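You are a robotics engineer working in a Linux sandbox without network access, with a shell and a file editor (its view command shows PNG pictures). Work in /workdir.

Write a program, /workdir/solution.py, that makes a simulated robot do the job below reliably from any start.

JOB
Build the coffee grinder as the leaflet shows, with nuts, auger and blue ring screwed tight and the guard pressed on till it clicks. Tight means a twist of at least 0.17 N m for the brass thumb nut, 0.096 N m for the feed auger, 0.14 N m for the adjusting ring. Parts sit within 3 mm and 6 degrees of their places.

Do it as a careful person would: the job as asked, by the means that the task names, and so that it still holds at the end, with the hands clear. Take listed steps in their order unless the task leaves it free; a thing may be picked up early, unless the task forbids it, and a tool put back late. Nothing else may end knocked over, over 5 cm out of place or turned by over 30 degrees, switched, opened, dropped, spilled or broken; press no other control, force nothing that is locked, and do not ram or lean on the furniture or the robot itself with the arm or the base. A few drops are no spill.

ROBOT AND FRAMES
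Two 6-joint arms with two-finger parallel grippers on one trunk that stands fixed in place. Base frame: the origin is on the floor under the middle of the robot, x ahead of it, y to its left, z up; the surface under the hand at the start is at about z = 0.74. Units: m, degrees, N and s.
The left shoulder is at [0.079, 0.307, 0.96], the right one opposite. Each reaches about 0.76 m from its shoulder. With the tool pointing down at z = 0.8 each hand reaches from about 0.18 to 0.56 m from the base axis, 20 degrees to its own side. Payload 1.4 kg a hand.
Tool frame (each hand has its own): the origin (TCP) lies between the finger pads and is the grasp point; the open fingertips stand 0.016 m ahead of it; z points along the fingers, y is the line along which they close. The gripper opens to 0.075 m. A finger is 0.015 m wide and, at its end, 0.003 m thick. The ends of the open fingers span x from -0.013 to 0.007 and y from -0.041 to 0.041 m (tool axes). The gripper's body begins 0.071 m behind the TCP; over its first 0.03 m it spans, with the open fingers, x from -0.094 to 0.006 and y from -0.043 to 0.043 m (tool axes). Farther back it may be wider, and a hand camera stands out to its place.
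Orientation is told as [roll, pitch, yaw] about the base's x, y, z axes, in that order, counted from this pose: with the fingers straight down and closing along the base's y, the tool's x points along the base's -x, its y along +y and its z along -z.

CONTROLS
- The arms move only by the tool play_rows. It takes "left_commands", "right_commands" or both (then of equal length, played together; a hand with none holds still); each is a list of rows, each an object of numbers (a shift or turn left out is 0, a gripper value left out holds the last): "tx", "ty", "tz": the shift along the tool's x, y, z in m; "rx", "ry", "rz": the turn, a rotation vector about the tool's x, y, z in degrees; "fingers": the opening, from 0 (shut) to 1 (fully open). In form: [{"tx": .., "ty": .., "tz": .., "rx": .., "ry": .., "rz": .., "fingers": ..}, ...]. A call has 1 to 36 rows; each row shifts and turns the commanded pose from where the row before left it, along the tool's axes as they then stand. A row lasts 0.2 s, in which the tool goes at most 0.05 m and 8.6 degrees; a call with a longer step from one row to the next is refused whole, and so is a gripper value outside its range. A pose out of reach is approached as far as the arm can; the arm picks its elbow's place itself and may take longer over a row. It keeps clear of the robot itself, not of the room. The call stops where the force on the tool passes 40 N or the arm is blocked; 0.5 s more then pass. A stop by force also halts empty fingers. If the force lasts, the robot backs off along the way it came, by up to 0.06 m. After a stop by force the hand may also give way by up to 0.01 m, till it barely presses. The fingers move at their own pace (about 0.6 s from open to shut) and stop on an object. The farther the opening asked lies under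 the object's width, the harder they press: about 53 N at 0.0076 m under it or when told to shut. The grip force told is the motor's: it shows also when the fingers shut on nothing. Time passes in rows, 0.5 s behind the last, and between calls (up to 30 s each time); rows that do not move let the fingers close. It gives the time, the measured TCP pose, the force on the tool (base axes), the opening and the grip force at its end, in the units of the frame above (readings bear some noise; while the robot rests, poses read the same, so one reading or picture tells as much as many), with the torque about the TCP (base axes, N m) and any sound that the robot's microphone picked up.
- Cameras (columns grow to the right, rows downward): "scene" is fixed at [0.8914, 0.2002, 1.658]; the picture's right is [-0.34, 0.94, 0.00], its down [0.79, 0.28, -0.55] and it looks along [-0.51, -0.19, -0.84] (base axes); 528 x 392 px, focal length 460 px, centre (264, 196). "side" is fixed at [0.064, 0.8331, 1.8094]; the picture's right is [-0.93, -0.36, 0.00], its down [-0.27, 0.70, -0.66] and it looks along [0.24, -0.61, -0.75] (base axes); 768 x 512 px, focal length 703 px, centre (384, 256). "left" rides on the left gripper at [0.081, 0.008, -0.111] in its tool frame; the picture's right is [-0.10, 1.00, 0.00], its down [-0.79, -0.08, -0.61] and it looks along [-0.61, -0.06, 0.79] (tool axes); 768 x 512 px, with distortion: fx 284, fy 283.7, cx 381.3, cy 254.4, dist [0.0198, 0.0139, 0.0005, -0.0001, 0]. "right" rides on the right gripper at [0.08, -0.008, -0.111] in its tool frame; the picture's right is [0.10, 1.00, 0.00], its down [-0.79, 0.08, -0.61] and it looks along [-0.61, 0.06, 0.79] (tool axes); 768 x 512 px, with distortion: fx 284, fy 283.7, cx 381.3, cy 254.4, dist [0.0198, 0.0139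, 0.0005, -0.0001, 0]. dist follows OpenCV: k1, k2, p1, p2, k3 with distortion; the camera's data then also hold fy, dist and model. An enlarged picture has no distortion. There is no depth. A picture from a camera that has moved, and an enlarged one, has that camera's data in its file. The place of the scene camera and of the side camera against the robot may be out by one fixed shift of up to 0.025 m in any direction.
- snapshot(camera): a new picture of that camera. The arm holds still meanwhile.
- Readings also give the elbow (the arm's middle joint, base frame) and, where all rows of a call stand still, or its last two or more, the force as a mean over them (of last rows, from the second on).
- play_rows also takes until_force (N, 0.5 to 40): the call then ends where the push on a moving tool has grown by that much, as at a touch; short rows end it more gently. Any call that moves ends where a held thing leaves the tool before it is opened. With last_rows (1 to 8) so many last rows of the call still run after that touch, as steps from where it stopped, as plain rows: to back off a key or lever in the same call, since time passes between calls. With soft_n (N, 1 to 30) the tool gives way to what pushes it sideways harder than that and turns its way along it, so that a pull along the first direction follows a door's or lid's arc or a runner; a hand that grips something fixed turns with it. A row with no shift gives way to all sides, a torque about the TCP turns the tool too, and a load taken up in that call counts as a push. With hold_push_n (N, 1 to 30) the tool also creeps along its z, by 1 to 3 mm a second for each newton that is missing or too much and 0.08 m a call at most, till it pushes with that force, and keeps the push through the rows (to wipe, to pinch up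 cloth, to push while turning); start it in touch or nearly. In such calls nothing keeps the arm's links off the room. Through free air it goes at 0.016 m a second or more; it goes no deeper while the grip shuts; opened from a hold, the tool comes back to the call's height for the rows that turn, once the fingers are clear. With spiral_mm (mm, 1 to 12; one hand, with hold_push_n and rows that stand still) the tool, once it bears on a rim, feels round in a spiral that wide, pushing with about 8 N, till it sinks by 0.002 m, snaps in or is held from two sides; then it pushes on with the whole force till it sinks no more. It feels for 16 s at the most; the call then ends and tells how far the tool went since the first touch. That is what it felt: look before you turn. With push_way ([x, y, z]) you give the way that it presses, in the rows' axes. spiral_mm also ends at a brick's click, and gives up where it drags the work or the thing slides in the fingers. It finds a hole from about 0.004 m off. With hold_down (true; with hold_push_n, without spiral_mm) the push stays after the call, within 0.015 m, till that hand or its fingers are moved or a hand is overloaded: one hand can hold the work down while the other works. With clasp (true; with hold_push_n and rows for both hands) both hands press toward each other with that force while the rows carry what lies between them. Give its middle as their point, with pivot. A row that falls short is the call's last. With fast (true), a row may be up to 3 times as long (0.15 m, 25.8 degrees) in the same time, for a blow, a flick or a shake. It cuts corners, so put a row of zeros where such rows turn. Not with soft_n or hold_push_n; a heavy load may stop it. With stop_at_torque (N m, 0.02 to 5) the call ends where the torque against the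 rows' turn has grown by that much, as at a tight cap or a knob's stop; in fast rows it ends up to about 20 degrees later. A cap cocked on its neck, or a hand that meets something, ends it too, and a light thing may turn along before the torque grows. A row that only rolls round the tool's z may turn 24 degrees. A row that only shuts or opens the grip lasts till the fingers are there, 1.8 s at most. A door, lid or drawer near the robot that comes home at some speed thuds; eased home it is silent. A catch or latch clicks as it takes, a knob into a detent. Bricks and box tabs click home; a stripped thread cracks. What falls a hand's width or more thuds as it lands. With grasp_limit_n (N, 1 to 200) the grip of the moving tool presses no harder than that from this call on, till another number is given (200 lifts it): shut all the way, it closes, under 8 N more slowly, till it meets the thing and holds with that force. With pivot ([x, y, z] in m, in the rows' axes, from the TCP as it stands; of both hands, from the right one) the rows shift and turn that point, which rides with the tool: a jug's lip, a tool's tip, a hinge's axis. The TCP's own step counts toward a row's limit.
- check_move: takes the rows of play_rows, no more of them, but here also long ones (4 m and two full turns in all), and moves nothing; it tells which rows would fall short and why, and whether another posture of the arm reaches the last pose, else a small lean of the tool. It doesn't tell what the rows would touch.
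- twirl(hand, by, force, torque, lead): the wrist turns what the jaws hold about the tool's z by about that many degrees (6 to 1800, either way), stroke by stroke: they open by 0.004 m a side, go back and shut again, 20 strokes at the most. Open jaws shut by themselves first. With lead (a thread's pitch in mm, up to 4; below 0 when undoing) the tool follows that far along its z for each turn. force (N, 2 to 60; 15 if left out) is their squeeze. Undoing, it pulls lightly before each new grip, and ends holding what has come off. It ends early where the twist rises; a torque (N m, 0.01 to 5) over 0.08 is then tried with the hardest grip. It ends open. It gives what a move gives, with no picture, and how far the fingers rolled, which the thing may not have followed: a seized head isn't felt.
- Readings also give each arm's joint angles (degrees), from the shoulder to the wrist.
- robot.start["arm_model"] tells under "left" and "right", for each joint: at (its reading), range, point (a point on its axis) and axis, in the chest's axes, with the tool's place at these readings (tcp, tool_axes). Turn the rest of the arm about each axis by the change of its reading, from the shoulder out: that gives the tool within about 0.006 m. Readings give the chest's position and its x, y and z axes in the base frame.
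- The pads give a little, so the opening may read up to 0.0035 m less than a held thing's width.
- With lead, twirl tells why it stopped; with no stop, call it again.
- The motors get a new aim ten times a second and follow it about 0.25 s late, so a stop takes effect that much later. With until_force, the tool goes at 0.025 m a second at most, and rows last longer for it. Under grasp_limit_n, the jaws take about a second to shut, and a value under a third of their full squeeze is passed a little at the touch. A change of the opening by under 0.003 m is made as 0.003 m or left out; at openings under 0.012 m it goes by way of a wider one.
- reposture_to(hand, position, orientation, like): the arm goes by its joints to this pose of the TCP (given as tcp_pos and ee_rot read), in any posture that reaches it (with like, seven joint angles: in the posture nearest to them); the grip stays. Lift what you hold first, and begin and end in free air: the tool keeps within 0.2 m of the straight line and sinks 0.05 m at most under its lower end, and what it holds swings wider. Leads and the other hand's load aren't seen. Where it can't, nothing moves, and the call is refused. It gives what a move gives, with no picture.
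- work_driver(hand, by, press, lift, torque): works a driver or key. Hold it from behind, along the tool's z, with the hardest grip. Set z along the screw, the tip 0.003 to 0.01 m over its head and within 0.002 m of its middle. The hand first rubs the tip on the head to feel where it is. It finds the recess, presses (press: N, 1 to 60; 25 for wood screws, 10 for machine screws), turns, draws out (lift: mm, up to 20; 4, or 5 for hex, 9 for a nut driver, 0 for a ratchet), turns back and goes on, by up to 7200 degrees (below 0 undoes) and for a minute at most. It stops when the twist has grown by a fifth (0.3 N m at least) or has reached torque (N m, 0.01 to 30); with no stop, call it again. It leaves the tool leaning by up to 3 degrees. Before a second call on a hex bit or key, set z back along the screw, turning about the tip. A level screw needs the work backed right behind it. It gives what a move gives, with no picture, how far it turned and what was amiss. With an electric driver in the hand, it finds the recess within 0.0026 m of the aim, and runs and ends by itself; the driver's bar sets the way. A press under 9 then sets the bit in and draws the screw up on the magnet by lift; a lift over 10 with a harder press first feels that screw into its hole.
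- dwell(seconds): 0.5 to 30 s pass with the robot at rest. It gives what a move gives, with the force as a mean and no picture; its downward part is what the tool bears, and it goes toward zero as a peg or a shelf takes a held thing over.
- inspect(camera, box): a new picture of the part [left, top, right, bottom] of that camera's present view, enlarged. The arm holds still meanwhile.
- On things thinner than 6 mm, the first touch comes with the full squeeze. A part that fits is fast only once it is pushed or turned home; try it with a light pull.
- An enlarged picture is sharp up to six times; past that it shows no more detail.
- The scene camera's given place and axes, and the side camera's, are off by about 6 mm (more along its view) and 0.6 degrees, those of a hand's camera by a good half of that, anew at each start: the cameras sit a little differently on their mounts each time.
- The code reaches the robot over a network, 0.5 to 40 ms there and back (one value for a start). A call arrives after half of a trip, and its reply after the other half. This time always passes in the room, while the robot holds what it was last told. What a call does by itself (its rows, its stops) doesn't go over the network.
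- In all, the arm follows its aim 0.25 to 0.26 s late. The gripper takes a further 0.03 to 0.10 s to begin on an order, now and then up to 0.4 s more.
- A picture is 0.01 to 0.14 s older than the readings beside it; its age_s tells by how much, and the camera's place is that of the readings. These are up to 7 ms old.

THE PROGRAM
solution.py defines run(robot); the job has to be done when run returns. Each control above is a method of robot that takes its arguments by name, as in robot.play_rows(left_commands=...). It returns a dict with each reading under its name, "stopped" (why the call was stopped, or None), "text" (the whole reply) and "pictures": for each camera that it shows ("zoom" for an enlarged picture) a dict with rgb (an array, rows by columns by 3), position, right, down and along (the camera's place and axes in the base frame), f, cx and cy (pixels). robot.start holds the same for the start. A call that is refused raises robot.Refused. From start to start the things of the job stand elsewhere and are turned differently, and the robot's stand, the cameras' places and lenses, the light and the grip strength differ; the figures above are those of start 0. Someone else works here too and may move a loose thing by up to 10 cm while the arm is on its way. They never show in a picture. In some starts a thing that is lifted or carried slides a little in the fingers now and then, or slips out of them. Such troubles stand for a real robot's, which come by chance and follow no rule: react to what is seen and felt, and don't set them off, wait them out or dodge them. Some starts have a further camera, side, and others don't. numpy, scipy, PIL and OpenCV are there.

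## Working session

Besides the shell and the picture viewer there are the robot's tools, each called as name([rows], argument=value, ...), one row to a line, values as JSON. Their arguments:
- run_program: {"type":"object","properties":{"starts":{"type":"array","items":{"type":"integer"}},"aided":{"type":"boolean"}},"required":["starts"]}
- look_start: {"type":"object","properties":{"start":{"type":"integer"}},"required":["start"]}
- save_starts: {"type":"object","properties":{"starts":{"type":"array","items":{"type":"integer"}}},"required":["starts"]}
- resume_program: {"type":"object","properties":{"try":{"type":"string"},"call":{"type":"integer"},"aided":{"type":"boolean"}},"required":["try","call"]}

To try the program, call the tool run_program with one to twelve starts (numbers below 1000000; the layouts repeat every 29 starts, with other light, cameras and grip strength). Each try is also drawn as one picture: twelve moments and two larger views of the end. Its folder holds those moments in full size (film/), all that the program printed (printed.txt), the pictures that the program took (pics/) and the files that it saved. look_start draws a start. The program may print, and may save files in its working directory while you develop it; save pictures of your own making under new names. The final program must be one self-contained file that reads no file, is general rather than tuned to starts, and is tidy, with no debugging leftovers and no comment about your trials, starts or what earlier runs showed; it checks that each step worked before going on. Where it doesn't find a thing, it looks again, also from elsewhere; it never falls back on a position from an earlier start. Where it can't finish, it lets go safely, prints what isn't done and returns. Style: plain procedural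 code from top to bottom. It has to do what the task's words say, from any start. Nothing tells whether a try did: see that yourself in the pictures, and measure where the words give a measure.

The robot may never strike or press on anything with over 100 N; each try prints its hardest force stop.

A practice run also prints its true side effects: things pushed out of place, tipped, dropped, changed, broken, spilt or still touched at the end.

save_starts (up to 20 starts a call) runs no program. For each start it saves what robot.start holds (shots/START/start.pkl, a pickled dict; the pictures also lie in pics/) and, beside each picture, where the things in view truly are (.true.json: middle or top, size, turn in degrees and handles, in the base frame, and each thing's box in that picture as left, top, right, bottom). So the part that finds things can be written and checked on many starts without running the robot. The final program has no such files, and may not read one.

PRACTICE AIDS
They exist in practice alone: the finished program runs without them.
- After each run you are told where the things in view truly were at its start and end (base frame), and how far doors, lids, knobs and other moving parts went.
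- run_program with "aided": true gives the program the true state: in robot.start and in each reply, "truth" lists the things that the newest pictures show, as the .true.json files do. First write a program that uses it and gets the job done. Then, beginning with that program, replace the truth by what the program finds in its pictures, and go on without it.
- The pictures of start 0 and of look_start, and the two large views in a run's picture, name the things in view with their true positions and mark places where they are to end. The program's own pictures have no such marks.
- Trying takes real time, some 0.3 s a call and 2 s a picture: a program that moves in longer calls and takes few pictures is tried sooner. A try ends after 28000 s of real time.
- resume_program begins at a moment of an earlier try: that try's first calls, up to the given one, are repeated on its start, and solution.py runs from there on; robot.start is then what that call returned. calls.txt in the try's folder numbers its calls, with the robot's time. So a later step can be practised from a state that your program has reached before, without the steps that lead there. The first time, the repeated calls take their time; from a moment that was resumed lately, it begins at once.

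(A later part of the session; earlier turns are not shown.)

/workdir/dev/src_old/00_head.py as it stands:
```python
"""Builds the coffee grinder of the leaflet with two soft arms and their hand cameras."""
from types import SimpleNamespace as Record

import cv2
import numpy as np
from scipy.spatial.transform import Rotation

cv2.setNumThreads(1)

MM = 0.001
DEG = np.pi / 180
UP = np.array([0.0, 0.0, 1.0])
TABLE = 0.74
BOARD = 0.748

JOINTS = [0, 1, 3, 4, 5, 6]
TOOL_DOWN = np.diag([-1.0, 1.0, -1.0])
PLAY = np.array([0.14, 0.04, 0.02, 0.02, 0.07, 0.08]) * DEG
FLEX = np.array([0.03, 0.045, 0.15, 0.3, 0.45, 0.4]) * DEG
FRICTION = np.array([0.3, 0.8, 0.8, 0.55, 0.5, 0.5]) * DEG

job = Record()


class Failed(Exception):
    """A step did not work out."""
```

```bash
cd /workdir; cat src/00_head.py src/10_geom.py src/20_arm.py src/25_move.py src/30_cam.py
```

```text
"""Builds the coffee grinder of the leaflet with two soft arms and their hand cameras."""
import cv2
import numpy as np
from scipy.spatial.transform import Rotation

cv2.setNumThreads(1)

MM = 0.001
DEG = np.pi / 180
UP = np.array([0.0, 0.0, 1.0])
TABLE = 0.74
BOARD = 0.748

JOINTS = [0, 1, 3, 4, 5, 6]
SQUARE = np.array([0, 0, 90, 90, 90, 0]) * DEG
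TOOL_DOWN = np.diag([-1.0, 1.0, -1.0])
OPEN = 75 * MM
TIP = 15.5 * MM

# Per joint: the gears' play, the sag per metre of lever, how far a move down or up ends behind its aim, the least move that
# breaks the friction, how much a move scatters, and the stiffness (N m per radian).
PLAY = np.array([0.14, 0.04, 0.02, 0.02, 0.07, 0.08]) * DEG
FLEX = np.array([0, 2.3, 0, 8.5, 11.5, 15]) * DEG
LAG = np.array([[0.25, 1.05, 0.45, 0.4, 0.42, 0.42], [0.25, 0.8, 0.45, 0.4, 0.42, 0.4]]) * DEG
LEAST = np.array([0.15, 0.4, 0.5, 0.5, 0.3, 0.3]) * DEG
SCATTER = np.array([0.08, 0.25, 0.3, 0.3, 0.15, 0.15]) * DEG
STIFFNESS = np.array([90, 120, 90, 10, 9, 9])

# How far a fit may take a thing: shifts along x, y, z and turns about them.
LYING_FLAT = (8 * MM, 8 * MM, 4 * MM, 0.7 * DEG, 0.7 * DEG, 10 * DEG)
RESTING = (6 * MM, 6 * MM, 1 * MM, 0.4 * DEG, 0.4 * DEG, 15 * DEG)
LYING_ANYHOW = (6 * MM, 6 * MM, 4 * MM, 15 * DEG, 15 * DEG, 15 * DEG)


class Record:
    def __init__(self, **fields):
        vars(self).update(fields)


class Failed(Exception):
    """A step did not work out."""


def altered(record, **fields):
    return Record(**{**vars(record), **fields})


job = Record()


# ---------------------------------------------------------------- geometry

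def norm(v):
    return float(np.sqrt(np.dot(v, v)))


def flat_length(v):
    return np.sqrt(dot(v[..., :2], v[..., :2]))


def unit(v):
    v = np.asarray(v, float)
    return v / np.maximum(np.sqrt(dot(v, v)), 1e-12)[..., None]


def dot(a, b):
    return np.einsum("...i,...i->...", a, b)


def cross(a, b):
    a, b = np.asarray(a), np.asarray(b)
    return a[..., [1, 2, 0]] * b[..., [2, 0, 1]] - a[..., [2, 0, 1]] * b[..., [1, 2, 0]]


def turn(vector):
    return cv2.Rodrigues(np.asarray(vector, float))[0]


def turn_vector(matrix):
    return Rotation.from_matrix(matrix).as_rotvec()


def wrap(angle, period=2 * np.pi):
    return (angle + period / 2) % period - period / 2


def angle_between(a, b):
    return float(np.arctan2(norm(cross(a, b)), np.dot(a, b)))


def heading(v):
    return float(np.arctan2(v[1], v[0]))


def level(angle):
    return np.array([np.cos(angle), np.sin(angle), 0.0])


def slant(pose):
    return angle_between(pose[:3, 2], UP)


def frame(rotation=None, origin=(0, 0, 0)):
    pose = np.eye(4)
    pose[:3, 3] = origin
    if rotation is not None:
        pose[:3, :3] = rotation
    return pose


def inverse(pose):
    return frame(pose[:3, :3].T, -pose[:3, :3].T @ pose[:3, 3])


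def carried(pose, points):
    return np.asarray(points) @ pose[:3, :3].T + pose[:3, 3]


def shifted(pose, shift):
    return frame(pose[:3, :3], pose[:3, 3] + shift)


def turned(pose, vector, centre):
    rotation = turn(vector)
    return frame(rotation @ pose[:3, :3], centre + rotation @ (pose[:3, 3] - centre))


def swing(a, b):
    """The shortest turn that takes direction a to direction b."""
    return unit(cross(a, b)) * angle_between(a, b)


def between(a, b, share):
    rotation = a[:3, :3] @ turn(share * turn_vector(a[:3, :3].T @ b[:3, :3]))
    return frame(rotation, a[:3, 3] + share * (b[:3, 3] - a[:3, 3]))


def tool_pose(position, yaw, lean=0.0, roll=0.0):
    """Fingers down, the camera looking along yaw; lean tips the fingers that way."""
    return frame(turn(UP * yaw) @ turn([0, -lean, 0]) @ turn([roll, 0, 0]) @ TOOL_DOWN, position)


# ---------------------------------------------------------------- the arms' kinematics

def make_arm(name, start):
    model = start["arm_model"][name]
    chest = np.array([0.0, 0.0, round(start["chest position"][2], 2)])
    axes = Rotation.from_matrix(np.array(model["tool_axes"]).T).as_matrix()
    arm = Record(name=name, side=1 if name == "left" else -1, at=np.radians(model["at"])[JOINTS],
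                 range=np.radians(model["range"])[JOINTS], points=np.array(model["point"])[JOINTS] + chest,
                 axes=unit(np.array(model["axis"])[JOINTS]), tool=frame(axes, model["tcp"] + chest),
                 stand=np.eye(4), offset=np.zeros(6), play=np.zeros(6), lag=LAG.copy(), push=np.zeros(3),
                 held=None, width=0.0)
    arm.told_mount = inverse(arm.tool) @ told_camera(start["pictures"][name])
    arm.mount = arm.told_mount.copy()
    arm.joints, arm.aim = arm.at.copy(), arm.at.copy()
    tool, arm.square, _ = chain(arm, SQUARE)
    arm.wrist = carried(inverse(tool), [*arm.square[5, :2], arm.square[4, 2]])
    return arm


def told_camera(picture):
    axes = np.stack([picture["right"], picture["down"], picture["along"]], 1)
    return frame(Rotation.from_matrix(axes).as_matrix(), picture["position"])


def chain(arm, joints):
    """The tool's pose, and each joint's point and axis."""
    rotation, shift = arm.stand[:3, :3], arm.stand[:3, 3]
    points, axes = np.empty((6, 3)), np.empty((6, 3))
    for k in range(6):
        points[k], axes[k] = rotation @ arm.points[k] + shift, rotation @ arm.axes[k]
        rotation = rotation @ turn(arm.axes[k] * (joints[k] - arm.at[k]))
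        shift = points[k] - rotation @ arm.points[k]
    return frame(rotation, shift) @ arm.tool, points, axes


def jacobian(point, points, axes):
    return np.vstack([cross(axes, point - points).T, axes.T])


def pose_error(goal, pose):
    rotation = cv2.Rodrigues(goal[:3, :3] @ pose[:3, :3].T)[0][:, 0]
    return np.concatenate([goal[:3, 3] - pose[:3, 3], rotation])


def postures(arm, goals):
    """The true joint angles for tool poses, and how far they lie within the arm's range (below 0: out of reach)."""
    goals, (foot, shoulder, elbow, cuff, wrist, _) = inverse(arm.stand) @ goals, arm.square
    x, z = goals[..., :3, 0], goals[..., :3, 2]
    centre = goals[..., :3, :3] @ arm.wrist + goals[..., :3, 3] - foot
    out = unit(centre * [1, 1, 0])
    across = cross(UP, out)
    roll = np.arcsin(np.clip(dot(z, across), -1, 1))
    pitch = np.arctan2(-dot(z, out), -z[..., 2])
    back = -out * np.cos(pitch)[..., None] + UP * np.sin(pitch)[..., None]
    spin = np.arctan2(dot(cross(back, x), z), dot(back, x))
    ahead = dot(centre, out) + (cuff - wrist)[2] * np.sin(pitch) - (shoulder - foot)[0]
    above = centre[..., 2] + (cuff - wrist)[2] * np.cos(pitch) - (shoulder - foot)[2]
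    upper, fore = norm(elbow - shoulder), norm(cuff - elbow)
    bend = np.arccos(np.clip((ahead ** 2 + above ** 2 - upper ** 2 - fore ** 2) / (2 * upper * fore), -1, 0.985))
    second = np.arctan2(ahead, above) - np.arctan2(fore * np.sin(bend), upper + fore * np.cos(bend))
    third = bend + np.arctan2((cuff - elbow)[2], (cuff - elbow)[0])
    joints = np.stack([-arm.side * np.arctan2(out[..., 1], out[..., 0]), second, third,
                       wrap(pitch + np.pi - second - third), np.pi / 2 + arm.side * roll, -arm.side * spin], -1)
    room = np.minimum(joints - np.maximum(arm.offset, 0) - arm.range[:, 0],
                      arm.range[:, 1] - joints + np.minimum(arm.offset, 0)).min(-1)
    slack = (upper + fore - 4 * MM - np.hypot(ahead, above)) / 0.15
    return joints, np.minimum(np.minimum(room, slack), 60 * DEG - np.abs(roll)) - 3 * DEG


def track_joints(arm, told, angles, turn_noise):
    """Merges the read pose and the read joint angles, and follows the play in the gears."""
    pose, points, axes = chain(arm, angles)
    weight = 1 / np.array([0.1 * MM] * 3 + [turn_noise] * 3 + [0.05 * DEG] * 6)
    slope = np.vstack([jacobian(pose[:3, 3], points, axes), np.eye(6)]) * weight[:, None]
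    error = np.concatenate([pose_error(arm.stand @ told, pose), np.zeros(6)]) * weight
    joints = angles + np.linalg.lstsq(slope, error, rcond=None)[0]
    arm.play = np.clip(arm.play + joints - arm.joints, -PLAY, PLAY)
    arm.joints = joints


def sag(arm, joints):
    """How far the links bend under their weight."""
    pose, points, axes = chain(arm, joints)
    centres = np.array([points[3]] * 3 + [carried(pose, [-0.035, 0, -0.12])] * 3)
    return -FLEX * cross(axes, centres - points)[:, 2]


def true_joints(arm):
    return arm.joints - arm.play + arm.offset + sag(arm, arm.joints)


def motor_joints(arm, joints):
    return joints - arm.offset - sag(arm, joints - arm.offset)


def hand_pose(arm):
    return chain(arm, true_joints(arm))[0]


def bearing(arm, point):
    return heading(point - arm.square[0])


def span(arm, point):
    return norm((point - arm.square[0])[:2])


# ---------------------------------------------------------------- moving

def take_readings(reply):
    for arm in job.arms:
        axes = Rotation.from_euler("xyz", reply[arm.name + "_ee_rot"], degrees=True).as_matrix() @ TOOL_DOWN
        angles = np.radians(reply[arm.name + "_joint angles"])[JOINTS]
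        track_joints(arm, frame(axes, reply[arm.name + "_tcp_pos"]), angles, 0.04 * DEG)
        arm.opening = reply[arm.name + "_opening"]
        arm.force = np.array(reply[arm.name + "_wrist_force"])
        arm.torque = np.array(reply[arm.name + "_torque"])
    job.clicked |= "click" in reply["text"]
    job.reply = reply


def anchor(arm):
    """Rows are steps from the last command, so after a stop that command is set afresh to where the arm stands."""
    arm.aim, arm.push = arm.joints.copy(), np.zeros(3)
    pose = inverse(arm.stand) @ chain(arm, arm.aim)[0]
    angles = Rotation.from_matrix(pose[:3, :3] @ TOOL_DOWN).as_euler("xyz", degrees=True)
    try:
        take_readings(job.robot.reposture_to(hand=arm.name, position=pose[:3, 3].tolist(), orientation=angles.tolist(),
                                             like=np.insert(arm.aim / DEG, 2, 0).tolist()))
    except job.robot.Refused as refusal:
        print("The %s arm keeps its last command: %s" % (arm.name, refusal))


def send(arm, aims, opening=None, pace=1, **options):
    """Plays motor aims as rows."""
    rows, pose = [], chain(arm, arm.aim)[0]
    for aim in aims:
        goal = chain(arm, aim)[0]
        step = inverse(pose) @ goal
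        count = int(max(norm(step[:3, 3]) / 0.048, norm(turn_vector(step[:3, :3])) / (8.4 * DEG)) / pace) + 1
        for later in [between(pose, goal, k / count) for k in range(1, count + 1)]:
            step, pose = inverse(pose) @ later, later
            values = np.concatenate([step[:3, 3], turn_vector(step[:3, :3]) / DEG])
            rows.append(dict(zip(("tx", "ty", "tz", "rx", "ry", "rz"), values.tolist())))
    if opening is not None:
        rows[0]["fingers"] = float(np.clip(opening / OPEN, 0, 1))
    if pace > 1:
        options["fast"] = True
    for first in range(0, len(rows), 36):
        reply = job.robot.play_rows(**{arm.name + "_commands": rows[first:first + 36]}, **options)
        take_readings(reply)
        if reply["stopped"] or "out of reach" in reply["text"]:
            for each in job.arms:
                anchor(each)
            if "stop_at_torque" in options and "torque" in str(reply["stopped"]):
                return True
            raise Failed("the %s arm stopped: %s" % (arm.name, reply["stopped"] or "out of reach"))
    arm.aim = aims[-1].copy()
    return False


def set_fingers(arm, opening, force=200):
    send(arm, [arm.aim], opening, grasp_limit_n=force)


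def follow(arm, path, opening=None, push=0 * UP, learn=False, pace=1, **options):
    """Moves through true joint angles. Each aim leads by what friction takes, and by what the push (N) needs."""
    now = true_joints(arm)
    path = np.array([now, *path])
    poses = np.array([chain(arm, joints)[0] for joints in path])
    lengths = [max(norm(step[:3]) / 0.03, norm(step[3:]) / (5.5 * DEG), 1e-6) / pace
               for step in map(pose_error, poses[1:], poses[:-1])]
    marks = np.concatenate([[0], np.cumsum(lengths)])
    share = np.linspace(0, 1, int(marks[-1]) + 4)[1:]
    path = np.array([np.interp(share * share * (3 - 2 * share) * marks[-1], marks, column) for column in path.T]).T
    aims, last, way = [], now, np.zeros(6)
    for k, joints in enumerate(path):
        coming = path[min(k + 2, len(path) - 1)] - last
        way = np.where(np.abs(coming) > 0.5 * LEAST, np.sign(coming), way)
        last = np.where(way != 0, joints, last)
        lead = np.select([way < 0, way > 0], [-arm.lag[0] - PLAY, arm.lag[1] + PLAY], arm.play + (arm.lag[1] - arm.lag[0]) / 2)
        aim = motor_joints(arm, last) + lead
        pose, points, axes = chain(arm, joints)
        force = arm.push + (push - arm.push) * min((k + 1) / 3, 1)
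        aims.append(aim + jacobian(carried(pose, UP * TIP), points, axes)[:3].T @ force / STIFFNESS)
    arm.push = push
    stopped = send(arm, aims, opening, pace, **options)
    if learn:
        went, ways = true_joints(arm) - now, np.array([[-1], [1]])
        seen = ways * (arm.aim - arm.joints) + 0.2 * DEG * (np.abs(went) < 0.3 * LEAST)
        rate = 0.5 if np.abs(went).max() < 3 * DEG else 0.15
        arm.lag = np.clip(arm.lag + rate * (way == ways) * np.clip(seen - arm.lag, -LAG, LAG), 0.2 * LAG, 2.2 * LAG)
    return stopped


def joint_path(arm, poses):
    joints, room = postures(arm, np.array(poses))
    if room.min() < -5 * DEG:
        raise Failed("a move is out of the %s arm's reach" % arm.name)
    return np.clip(joints, *(arm.range + [1.5 * DEG, -1.5 * DEG]).T + arm.offset)


def glide(arm, goal, opening=None, push=0 * UP, learn=False, pace=1):
    """A straight move."""
    start = hand_pose(arm)
    path = joint_path(arm, [between(start, goal, share) for share in (0.25, 0.5, 0.75, 1)])
    follow(arm, path, opening, push, learn, pace)


def settle(arm, goal, point, weight, tries=5):
    """Nudges as few joints as will do until the tool stands at goal. The error that counts is weight times the
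    shift of point (tool axes) and the turn; it is to get below 1."""
    choices = (np.arange(1, 64)[:, None] >> np.arange(6)) & 1 > 0
    for attempt in range(tries + 1):
        now = true_joints(arm)
        pose, points, axes = chain(arm, now)
        error = weight @ pose_error(goal @ frame(None, point), pose @ frame(None, point))
        if norm(error) < 1 or attempt == tries:
            return norm(error)
        slope, options = weight @ jacobian(carried(pose, point), points, axes), []
        for moving in choices:
            step = np.zeros(6)
            some = slope[:, moving]
            step[moving] = np.linalg.solve(some.T @ some + np.eye(moving.sum()) / (4 * DEG) ** 2, some.T @ error)
            step = np.sign(step) * np.maximum(np.abs(step), LEAST)
            options.append((norm(error - slope @ step) ** 2 + ((slope * SCATTER * moving) ** 2).sum(), step))
        follow(arm, [now + min(options, key=lambda option: option[0])[1]], learn=True)


def tolerance(level_mm, height_mm, tilt, spin):
    return np.diag(1 / np.array([level_mm * MM, level_mm * MM, height_mm * MM, tilt * DEG, tilt * DEG, spin * DEG]))


# ---------------------------------------------------------------- pictures

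def make_view(arm, picture):
    track_joints(arm, told_camera(picture) @ inverse(arm.told_mount), arm.joints, 0.015 * DEG)
    hand = hand_pose(arm)
    return Record(arm=arm, rgb=picture["rgb"], f=picture["f"], fy=picture.get("fy", picture["f"]),
                  cx=picture["cx"], cy=picture["cy"], dist=np.array(picture.get("dist", np.zeros(5)), float),
                  joints=arm.joints - arm.play, hand=hand, pose=hand @ arm.mount, opening=arm.opening)


def camera_rays(view, pixels):
    lens = np.array([[view.f, 0, view.cx], [0, view.fy, view.cy], [0, 0, 1]])
    flat = cv2.undistortPoints(np.array(pixels, float).reshape(-1, 1, 2), lens, view.dist)[:, 0]
    return np.hstack([flat, np.ones((len(flat), 1))])


def pixels_of(view, points):
    x, y, depth = view.pose[:3, :3].T @ (np.reshape(points, (-1, 3)) - view.pose[:3, 3]).T
    depth = np.maximum(depth, 1e-3)
    x, y = x / depth, y / depth
    if view.dist.any():
        k1, k2, p1, p2 = view.dist[:4]
        r = np.minimum(x * x + y * y, 4.0)
        gain = 1 + r * (k1 + r * k2)
        x, y = x * gain + 2 * p1 * x * y + p2 * (r + 2 * x * x), y * gain + p1 * (r + 2 * y * y) + 2 * p2 * x * y
    return np.stack([view.cx + view.f * x, view.cy + view.fy * y], -1).reshape(*np.shape(points)[:-1], 2)


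def look(arm):
    return make_view(arm, job.robot.snapshot(camera=arm.name)["pictures"][arm.name])


def look_at(arm, points, border=12):
    """An enlarged picture that holds the given points."""
    pixels = pixels_of(altered(arm.lens, pose=hand_pose(arm) @ arm.mount), points)
    low, high = pixels.min(0) - border, pixels.max(0) + border
    half = np.array([1.5, 1.0]) * np.clip(np.max((high - low) / [3.0, 2.0]), 43, 255)
    middle = np.clip((low + high) / 2, half, [768, 512] - half)
    box = np.rint(np.concatenate([middle - half, middle + half])).astype(int).tolist()
    return make_view(arm, job.robot.inspect(camera=arm.name, box=box)["pictures"]["zoom"])


def hand_shadow(view, part):
    """The pixels of a picture, or of a part of it, that the view's own gripper covers."""
    finger = np.array([(6, 0, 16), (6, 2, 16), (-6, 0, 16), (-6, 2, 16), (6.5, 7, -12), (-32, 0, -12), (7, 0, -12),
                       (7, 29, -60), (-85, 3, -55), (-85, 29, -55), (7, 3, -60)]) * MM + [0, view.opening / 2, 0]
    body = np.array([(x, y, z) for x in (-94, 9) for y in (-52, 0, 52) for z in (-52, -85)]) * MM
    mask = np.zeros(part.rgb.shape[:2], np.uint8)
    for points in (finger[:7], finger[4:], finger[:7] * [1, -1, 1], finger[4:] * [1, -1, 1], body):
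        cv2.fillConvexPoly(mask, cv2.convexHull(np.int32(pixels_of(part, carried(view.hand, points)))), 1)
    return mask
```

```bash
cd /workdir; cat src/36_parts.py src/50_plan.py
```

```text
# ---------------------------------------------------------------- the grinder (sizes in mm, z up from each part's foot)

POSTS = (90, 210, 330)
STUDS = (0, 180)


def kind(name, colour, solids, seats=(), grips=(), entry=0, folds=0, tilts=(), squeeze=20):
    """seats: (radius, angle, height) on the base; grips: (x, y, z, width); entry: how far it slides to its seat;
    folds: in how many turns it fits, 0 for any; tilts: how it may lie; colour: see colour_of."""
    hull = np.concatenate([carried(solid.pose, skin(solid)) for solid in solids])
    height = hull[:, 2].max()
    return Record(name=name, solids=solids, hull=hull, height=height, radius=np.hypot(*hull[:, :2].T).max(),
                  middle=UP * height / 2, entry=entry * MM, folds=folds, grips=np.array(grips) * MM, tilts=tilts,
                  colour=np.array(colour), outlines={}, tight=0, push=0,
                  spins=np.arange(5 if solids[-1].shape == "coil" else 1) * 72 * DEG, squeeze=squeeze,
                  seats=[frame(None, (level(angle * DEG) * radius + UP * z) * MM) for radius, angle, z in seats])


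TRAY = kind("board", (0, 0.35, -0.45), [block((-145, 145), (-135, 135), (0, 8), edges="t")], folds=2)

PEG = kind("peg", (0, 0.35, -0.45), [tube(2.5, 0, 0, 6)])
REST = kind("rest", (0, 0.35, -0.45), [block((-4, 4), (-12, 12), (0, 7)), tube(3.5, 0, 7, 11)])
BOARD_FITTINGS = ([(PEG, -110, y) for y in (-105, -60, -15)], [(REST, -100, 15), (REST, -10, -95), (REST, -20, -15)])

BASE = kind("grinder base", (0, 0, 0), [
    block((-95, 95), (-70, 70), (0, 12)), tube(36, 33, 12, 28, edges="tis"), tube(33, 0, 12, 16, edges=""),
    tube(9, 0, 16, 17, edges="t"), tube(4, 0, 17, 76.8, edges="s"), tube(4, 0, 76.8, 78, top=2.9, edges="t"),
    tube(15, 0, 13.5, 72, at=(0, 52, 27), lying=True, edges="bs"),
    tube(11, 0, -28.5, 13.5, at=(0, 52, 27), lying=True, edges="bs"),
    *[solid for spin in STUDS for solid in (
        tube(8, 0, 12, 28, at=(68, 0, 0), spin=spin, edges="tbs"), block((35, 61), (-2, 2), (12, 26), spin, "t"),
        tube(3, 0, 28, 42.3, at=(68, 0, 0), spin=spin, edges="s"),
        tube(3, 0, 42.3, 43.3, top=2, at=(68, 0, 0), spin=spin, edges="t"))]], grips=[(0, 0, 55, 8)], folds=1, squeeze=60)

GEAR = kind("drive gear", (0.2, 0.06, 0.06), [tube(30, 0, 0, 10), tube(10, 4.6, 10, 19, edges="tis")],
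            [(0, 0, 17)], [(0, 0, 16, 20)], 61, tilts=[13])

CHAMBER = kind("grinding chamber", (-1.47, 0.14, 0.03), [
    tube(36, 10, 0, 3.8), tube(29.8, 27.3, 3.8, 25.5, edges="tis"), tube(27.3, 16.5, 3.8, 10.5, edges="i"),
    block((-11, 11), (-54, -28), (9, 21)),
    *[solid for spin in STUDS for solid in (
        block((35, 59), (-8, 8), (0, 3.8), spin, "tb"), tube(11, 3.75, 0, 3.8, at=(68, 0, 0), spin=spin))],
    *[solid for spin in POSTS for solid in (
        block((28, 45), (-7, 7), (21, 25.4), spin), tube(2.5, 0, 25.4, 47.6, at=(38, 0, 0), spin=spin, edges="s"),
        tube(2.5, 0, 47.6, 48.7, top=1.5, at=(38, 0, 0), spin=spin, edges="t"))]],
    [(0, 0, 28)], [(0, 0, 22, 59.6), (0, -44, 17, 22), *[(*level(spin * DEG)[:2] * 38, 37, 5) for spin in POSTS]], 15.3, 1, squeeze=35)

NUT = kind("brass thumb nut", (-0.55, 0.34, -0.7), [tube(12.2, 3.3, 4, 15), tube(7.3, 3.3, 0, 4, edges="bsu")],
           [(68, spin, 31.8) for spin in STUDS], [(0, 0, 10, 24.4)], 11.5, tilts=[20, 48, 90, 180])

WASHER = kind("felt washer", (0.02, 0.15, -0.15), [tube(15, 4.8, 0, 5)], [(0, 0, 36)], [(0, 0, 3, 30)], 42)

PADDLE = kind("paddle wheel", (-0.32, -0.53, -0.39), [tube(25, 0, 0, 2.6), tube(9, 4.7, 2.6, 8, edges="i")],
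              [(0, 0, 41)], [(0, 0, 2, 50)], 37)

CONE = kind("cone burr", (-0.4, 0.1, -0.03), [tube(16.3, 0, 0, 5.6, edges="bs"), tube(16.9, 4.5, 5.6, 17.6, top=10, edges="tbis")],
            [(0, 0, 49)], [(0, 0, 5, 34)], 29, tilts=[20])

AUGER = kind("feed auger", (0.05, 0.08, 0.01), [
    tube(7.7, 4.2, 0, 10, edges="bsu"), tube(7.7, 0, 10, 19.8, edges="s"), tube(7.7, 0, 19.8, 22.1, top=5.6, edges="tbs"),
    coil(7.9, 2.9, 2, 18.5, 5)], [(0, 0, 66.7)], [(0, 0, 13, 18.5)], 11.3, tilts=[90])

SPRING = kind("short spring", (-0.37, 0.16, -0.05), [tube(5, 3.3, 0, 14)], [(38, spin, 53.6) for spin in POSTS], [(0, 0, 12, 10)], 23.1, tilts=[90])

CARRIER = kind("burr carrier", (-0.9, 0.15, 0.01), [
    tube(26, 22, 0, 18), tube(25, 22, 18, 22.4, edges="ti"), tube(22, 18.7, 0, 3, edges="iu"),
    *[solid for spin in POSTS for solid in (
        block((25, 33), (-5, 5), (13.5, 18), spin, "tb"),
        tube(7.5, 3.05, 13.5, 18, at=(38, 0, 0), spin=spin, edges="tbisu"))]],
    [(0, 0, 54.3)], [(0, 0, 17, 52)], 8.9, 3)

BURR = kind("ring burr", (-0.47, 0.24, -0.14), [tube(21.4, 18.5, 0, 24)], [(0, 0, 57.2)], [(0, 0, 18, 42.8)], 19.6)

RING = kind("adjusting ring", (-0.94, -0.31, 0.62), [tube(29.4, 25, 0, 16), tube(25, 18, 9.3, 11, edges="i")],
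            [(0, 0, 71.8)], [(0, 0, 12.5, 58.8)], 9.4)

GASKET = kind("hopper gasket", (-0.97, 1.0, -0.25), [tube(24.5, 17.8, 0, 10)], [(0, 0, 82.8)], [(0, 0, 8.5, 49)], 5, squeeze=4)

GUARD = kind("finger guard", (-1.45, 0.18, 0), [tube(29, 19.5, 0, 7.5), tube(8, 0, 4, 19.5, edges="ts"),
                              tube(8, 0, 19.5, 23.5, top=4.5, edges="t")], [(0, 0, 88)], [(0, 0, 16, 16)], 5)

# Threads: the twist that counts as tight (N m), the pitch, and the grip (N) while running down.
for part, tight, pitch, stroke_grip in ((NUT, 0.17, 1, 8), (AUGER, 0.096, 1.25, 10), (RING, 0.14, 1.5, 6)):
    part.tight, part.pitch, part.stroke_grip = tight, pitch * MM, stroke_grip

# Where the fingertips press a part home: the radius and the height on it, and the most force (N).
for part, radius, height, force in ((GEAR, 8, 19, 8), (CHAMBER, 28.5, 25.5, 10), (WASHER, 8, 5, 6), (PADDLE, 8, 8, 6),
                                    (CONE, 8, 17.6, 8), (CARRIER, 23.5, 22.4, 8), (BURR, 20, 24, 8), (GASKET, 21, 10, 16),
                                    (GUARD, 24, 7.5, 33)):
    part.crown, part.crown_height, part.push = radius * MM, height * MM, force

LARGE = [CHAMBER, GUARD, CARRIER, RING, GASKET, PADDLE, GEAR, BURR]
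SMALL = [NUT, CONE, WASHER, AUGER, SPRING]
LEAFLET = [GEAR, CHAMBER, NUT, WASHER, PADDLE, CONE, AUGER, SPRING, CARRIER, BURR, RING, GASKET, GUARD]


# ---------------------------------------------------------------- getting about

def things():
    held = [arm.held for arm in job.arms]
    return [item for item in job.things if item not in held]


def other(arm):
    return job.arms[arm is job.arms[0]]


def floor_under(points):
    """The height of the tallest thing within a finger's length of each point."""
    floor = np.full(points.shape[:-1], BOARD + 20 * MM)
    for item in things():
        top = (item.kind.hull[::5] @ item.pose[2, :3]).max() + item.pose[2, 3]
        floor = np.maximum(floor, top - 2 * np.maximum(flat_length(points - centre_of(item)) - item.kind.radius - 0.03, 0))
    return floor


def hand_points(arm, pose):
    points = gripper_corners(arm.opening)
    if arm.held:
        points = np.concatenate([points, carried(arm.held.grasp, arm.held.kind.hull[::15])])
    return carried(pose, points)


def headroom(arm, pose):
    points = hand_points(arm, pose)
    return np.min(points[:, 2] - floor_under(points))


def arm_points(arm, joints):
    pose, points, _ = chain(arm, joints)
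    return np.concatenate([hand_points(arm, pose), points[3:], [(points[2] + points[3]) / 2]])


def arms_apart(arm, joints, rival_joints):
    return np.linalg.norm(arm_points(arm, joints)[:, None] - arm_points(other(arm), rival_joints), axis=-1).min()


def park(arm):
    travel(arm, tool_pose([0.25, arm.side * 0.42, 0.95], 0), polite=False, pace=2)


def travel(arm, goal, opening=None, polite=True, pace=1):
    """Goes to a pose by the joints, with the shoulder raising the hand over all that lies between."""
    start, end = true_joints(arm), joint_path(arm, [goal])[0]
    path = np.linspace(start, end, 9)
    for joints in path:
        for _ in range(8):
            pose, points, _ = chain(arm, joints)
            missing = 18 * MM - headroom(arm, pose)
            if missing < 2 * MM:
                break
            joints[1] -= missing / flat_length(pose[:3, 3] - points[1])
    if polite and min(arms_apart(arm, joints, true_joints(other(arm))) for joints in [*path, end]) < 0.09:
        park(other(arm))
    follow(arm, [*path, end], opening, learn=True, pace=pace)


def viewpoint(arm, point, yaw, distance, leans=(20, 30, 10, 40, 0, 50)):
    """A pose with the fingers pointing at point, as nearly along yaw (from the arm's own bearing) as can be had."""
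    for extra in (0, 0.04, 0.09):
        for share in (1, 0.7, 0.4, 0):
            for lean in leans:
                pose = tool_pose(point, bearing(arm, point) + share * yaw, lean * DEG) @ frame(None, -UP * (distance + extra))
                if postures(arm, pose)[1] > 0 and headroom(arm, pose) > 10 * MM:
                    return pose
    raise Failed("the %s hand finds no place to look from" % arm.name)


# ---------------------------------------------------------------- choosing grasps

SPINS = np.arange(0, 360, 5) * DEG
LEANS = np.arange(-180, 180, 5) * DEG
GRASP_TURNS = np.array([[tool_pose([0, 0, 0], spin, lean) for lean in LEANS] for spin in SPINS])
BITES = (7 * MM, 5 * MM, 3 * MM, 1.5 * MM)
SPARE = 9 * MM
HOVER = 5 * MM


def grasp_table(kind):
    """Tool poses in a part's axes by grip, spin and lean; each grip's width and how little it is liked."""
    table, widths, dislike = [], [], []
    for rank, grip in enumerate(kind.grips):
        for bite in BITES:
            table.append(GRASP_TURNS.copy())
            table[-1][..., :3, 3] = grip[:3] - GRASP_TURNS[..., :3, 2] * (TIP - bite)
            widths.append(grip[3])
            dislike.append(2 * min(rank, 2) + 4 * MM / bite)
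    return np.array(table), widths, np.array(dislike)


def strain(arm, poses, width, rise, margin=0.0):
    """What it costs to stand at each pose and to rise from it; infinite where that can't be done."""
    cost = np.full(poses.shape[:-2], np.inf)
    down = poses[..., 2, 2] < -0.4
    poses = poses[down]
    lowest = (poses[:, 2, :3] @ gripper_corners(width + SPARE).T + poses[:, 2, 3:]
             - np.tile([0, 0, 2, 8, 8, 8, 8, 8, 8, 8], 2) * MM).min(1)
    joints, room = postures(arm, poses)
    room = np.minimum(room, postures(arm, frame(None, UP * rise) @ poses)[1]) - margin
    lowest -= np.where(beside_boards(poses[:, :3, 3] + poses[:, :3, 2] * TIP) < -6 * MM, BOARD, TABLE)
    lean = np.arccos(np.clip(-poses[:, 2, 2], -1, 1))
    own = (lean / (30 * DEG)) ** 2 + (lean / (12 * DEG) - 1.8).clip(0, 1.6) ** 2 + ((joints[:, 4] - np.pi / 2) / (25 * DEG)) ** 2
    own += (joints[:, 5] / (80 * DEG)) ** 2 + 1.5 * np.exp(-room.clip(0) / (8 * DEG)) + 0.8 * poses[:, 2, 0]
    cost[down] = np.where((room > 0) & (lowest > 0.5 * MM), own + np.exp(-lowest.clip(0) / (2 * MM)), np.inf)
    return cost


def cloud_near(point, skip):
    clouds = [carried(item.pose, item.kind.hull) for item in things() + job.fittings
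              if item is not skip and flat_length(centre_of(item) - point) < 0.16 + item.kind.radius]
    rim = grid(point - 0.05, point + 0.05, 3 * MM, BOARD - 1 * MM).reshape(-1, 3)
    rim = rim[np.abs(beside_boards(rim) + 4 * MM) < 4 * MM]
    cloud = np.concatenate(clouds + [rim, job.clutter[flat_length(job.clutter - point) < 0.16], [UP * 9]])
    return cloud[(flat_length(cloud - point) < 0.06) | (np.arange(len(cloud)) % 3 == 0)]


def room_at(pose, opening, cloud):
    return clearance([gripper(pose, opening)], cloud).min()


def cramp(pose, width, cloud, own):
    """What the nearness of other things adds to a pick's cost."""
    room = np.inf
    for rise, spare in ((0, SPARE), (0, 2 * MM), (8 * MM, SPARE), (22 * MM, SPARE)):
        at = shifted(pose, UP * rise)
        room = min(room, room_at(at, width + spare, own) + (1 if rise or spare == SPARE else 4) * MM)
        if room > 1.5 * MM:
            room = min(room, room_at(at, width + spare, cloud))
        if room < 1.5 * MM:
            return np.inf
    return 3 * np.exp(-(room - 1.5 * MM) / (1.5 * MM))


def stop_height(pose, width, cloud, most):
    """How far above its seat a part has to be let go for the fingers to keep clear."""
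    def clear(stop):
        return all(room_at(shifted(pose, UP * (stop + rise)), width + spare, cloud) > 1 * MM
                   for rise, spare in ((0, 5 * MM), (0, 0), (6 * MM, 5 * MM), (20 * MM, 5 * MM)))

    if clear(0):
        return 0.0
    if most <= 0 or not clear(most):
        return np.inf
    low, high = 0.0, most
    while high - low > 0.7 * MM:
        low, high = (low, (low + high) / 2) if clear((low + high) / 2) else ((low + high) / 2, high)
    return high


def plan_with(arm, item, goal, entry, slants, bound):
    """The arm's best way to take a thing to goal, which it may reach turned as its folds allow, and slanted."""
    kind, folds = item.kind, item.kind.folds or len(SPINS)
    table, widths, dislike = grasp_table(kind)
    picks, places = item.pose @ table, goal @ table
    pick = np.array([strain(arm, poses, width, 30 * MM) for poses, width in zip(picks, widths)]) + dislike[:, None, None]
    if not np.isfinite(pick).any():
        return None
    place = np.array([strain(arm, poses, width, entry + 20 * MM, 3 * DEG) for poses, width in zip(places, widths)])
    for bad_arm, bad in item.refused:
        if bad_arm is arm:
            pick += 4 * (dot(picks[..., :3, 0], bad[:3, 0]) > 0.94)
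    own, around, there = carried(item.pose, kind.hull), cloud_near(centre_of(item), item), cloud_near(goal[:3, 3], item)
    picked, stops, best = set(), {}, None
    for _ in range(1500):
        best_pick, best_place = [costs.reshape(len(table), folds, -1, len(LEANS)).min(1) for costs in (pick, place)]
        total = np.array([best_pick + np.roll(best_place, -step, 2) + abs(step) for step in slants])
        which, grip, spin, lean = np.unravel_index(total.argmin(), total.shape)
        if total.min() >= bound:
            break
        period, end_lean = len(SPINS) // folds, (lean + slants[which]) % len(LEANS)
        start = grip, spin + period * pick[grip, spin::period, lean].argmin(), lean
        end = grip, spin + period * place[grip, spin::period, end_lean].argmin(), end_lean
        before = pick[start] + place[end]
        if start not in picked:
            picked.add(start)
            pick[start] += cramp(picks[start], widths[grip], around, own)
        if end not in stops and np.isfinite(pick[start]):
            stops[end] = stop_height(places[end], widths[grip], there, entry - 3 * MM)
            place[end] += 1.2 * np.sqrt(stops[end] / (20 * MM))
        cost = total.min() + pick[start] + place[end] - before
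        if cost < bound:
            bound = cost - 0.8
            best = Record(arm=arm, cost=cost, pick=picks[start], place=places[end], width=widths[grip],
                          stop=stops[end], grasp=inverse(table[start]))
    return best


def plan(item, goal, entry=0.0, slants=(0,)):
    best = None
    for arm in sorted(job.arms, key=lambda arm: span(arm, centre_of(item))):
        if max(span(arm, centre_of(item)), span(arm, goal[:3, 3])) < 0.7 + item.kind.radius / 2:
            best = plan_with(arm, item, goal, entry, slants, best.cost if best else np.inf) or best
    return best


def free_room(skip, zone=None):
    """A map of the distance to the nearest other thing, and one of the distance to a step or the edge of the work area."""
    taken = np.zeros(job.table.shape, bool) if zone is None else zone.copy()
    for item in things() + job.fittings:
        if item is not skip:
            taken[cell_of(carried(item.pose, item.kind.hull))] = True
    beside = beside_boards(job.cells)
    even = (beside < 0) | ((beside > 4 * MM) & between_boards(job.cells) & (cv2.erode(job.table, np.ones((25, 25))) > 0))
    return [cv2.distanceTransform(np.uint8(mask), cv2.DIST_L2, 5) * 4 * MM for mask in (~taken, even)]


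def cell_of(points):
    index = np.int32(np.rint((points - job.cells[0, 0])[..., :2] / (4 * MM)))
    return tuple(np.moveaxis(np.clip(index, 0, np.array(job.table.shape) - 1), -1, 0))


def free_places(item, zone=None):
    """Poses in which a part could be set down: handy for either hand or for both. One that stands on its head is laid down."""
    kind, cells = item.kind, job.cells[::2, ::2].reshape(-1, 3)
    gap, even = free_room(item, zone)
    cells = cells[(gap[cell_of(cells)] > 14 * MM) & (even[cell_of(cells)] > 10 * MM)]
    spans = [np.maximum(flat_length(cells - arm.square[0]), 0.34) for arm in job.arms]
    turns = [turn(UP * yaw * DEG) for yaw in {0: [0], 1: range(0, 360, 45), 3: (0, 40, 80)}[kind.folds]]
    if slant(item.pose) > 130 * DEG:
        turns = [turn(UP * yaw * DEG) @ turn([0, np.pi / 2, 0]) for yaw in range(0, 360, 45)]
    poses = []
    for rotation in turns:
        hull = (kind.hull - kind.middle) @ rotation.T
        foot = hull[hull[:, 2] < hull[:, 2].min() + 0.5 * MM]
        room = gap[cell_of(cells[:, None] + hull[::len(hull) // 60 + 1])].min(1)
        fits = (room > 11 * MM) & (even[cell_of(cells[:, None] + foot[::len(foot) // 30 + 1])].min(1) > 7 * MM)
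        dislike = 2.5 * np.maximum(30 * MM - room, 0) + 0.1 * flat_length(cells - centre_of(item))
        for k in {np.argmin(np.where(fits, cost + dislike, np.inf)) for cost in (*spans, np.maximum(*spans))}:
            if fits[k]:
                middle = np.array([*cells[k, :2], ground_height(cells[k]) - hull[:, 2].min()])
                poses.append(frame(rotation, middle - rotation @ kind.middle))
    return poses


def plan_staging(item, number, bound, zone=None):
    """The best way to set a part down somewhere else first, if all in all that costs less than bound."""
    kind, best, options = item.kind, None, []
    home = item.pose
    for pose in free_places(item, zone):
        item.pose = pose
        onward = plan(item, seat_of(kind, number), kind.entry) if zone is None and slant(pose) < DEG else None
        options.append((onward.cost if onward else 20 + 10 * min(span(arm, pose[:3, 3]) for arm in job.arms), pose))
    item.pose = home
    for onward, pose in sorted(options, key=lambda option: option[0]):
        way = plan(item, pose, slants=(-2, -1, 0, 1, 2) if slant(home) > 30 * DEG else (0,)) if onward + 1.5 < bound else None
        if way and onward + 1 + 0.3 * way.cost < bound:
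            bound, best = onward + 1 + 0.3 * way.cost, way
    return best
```

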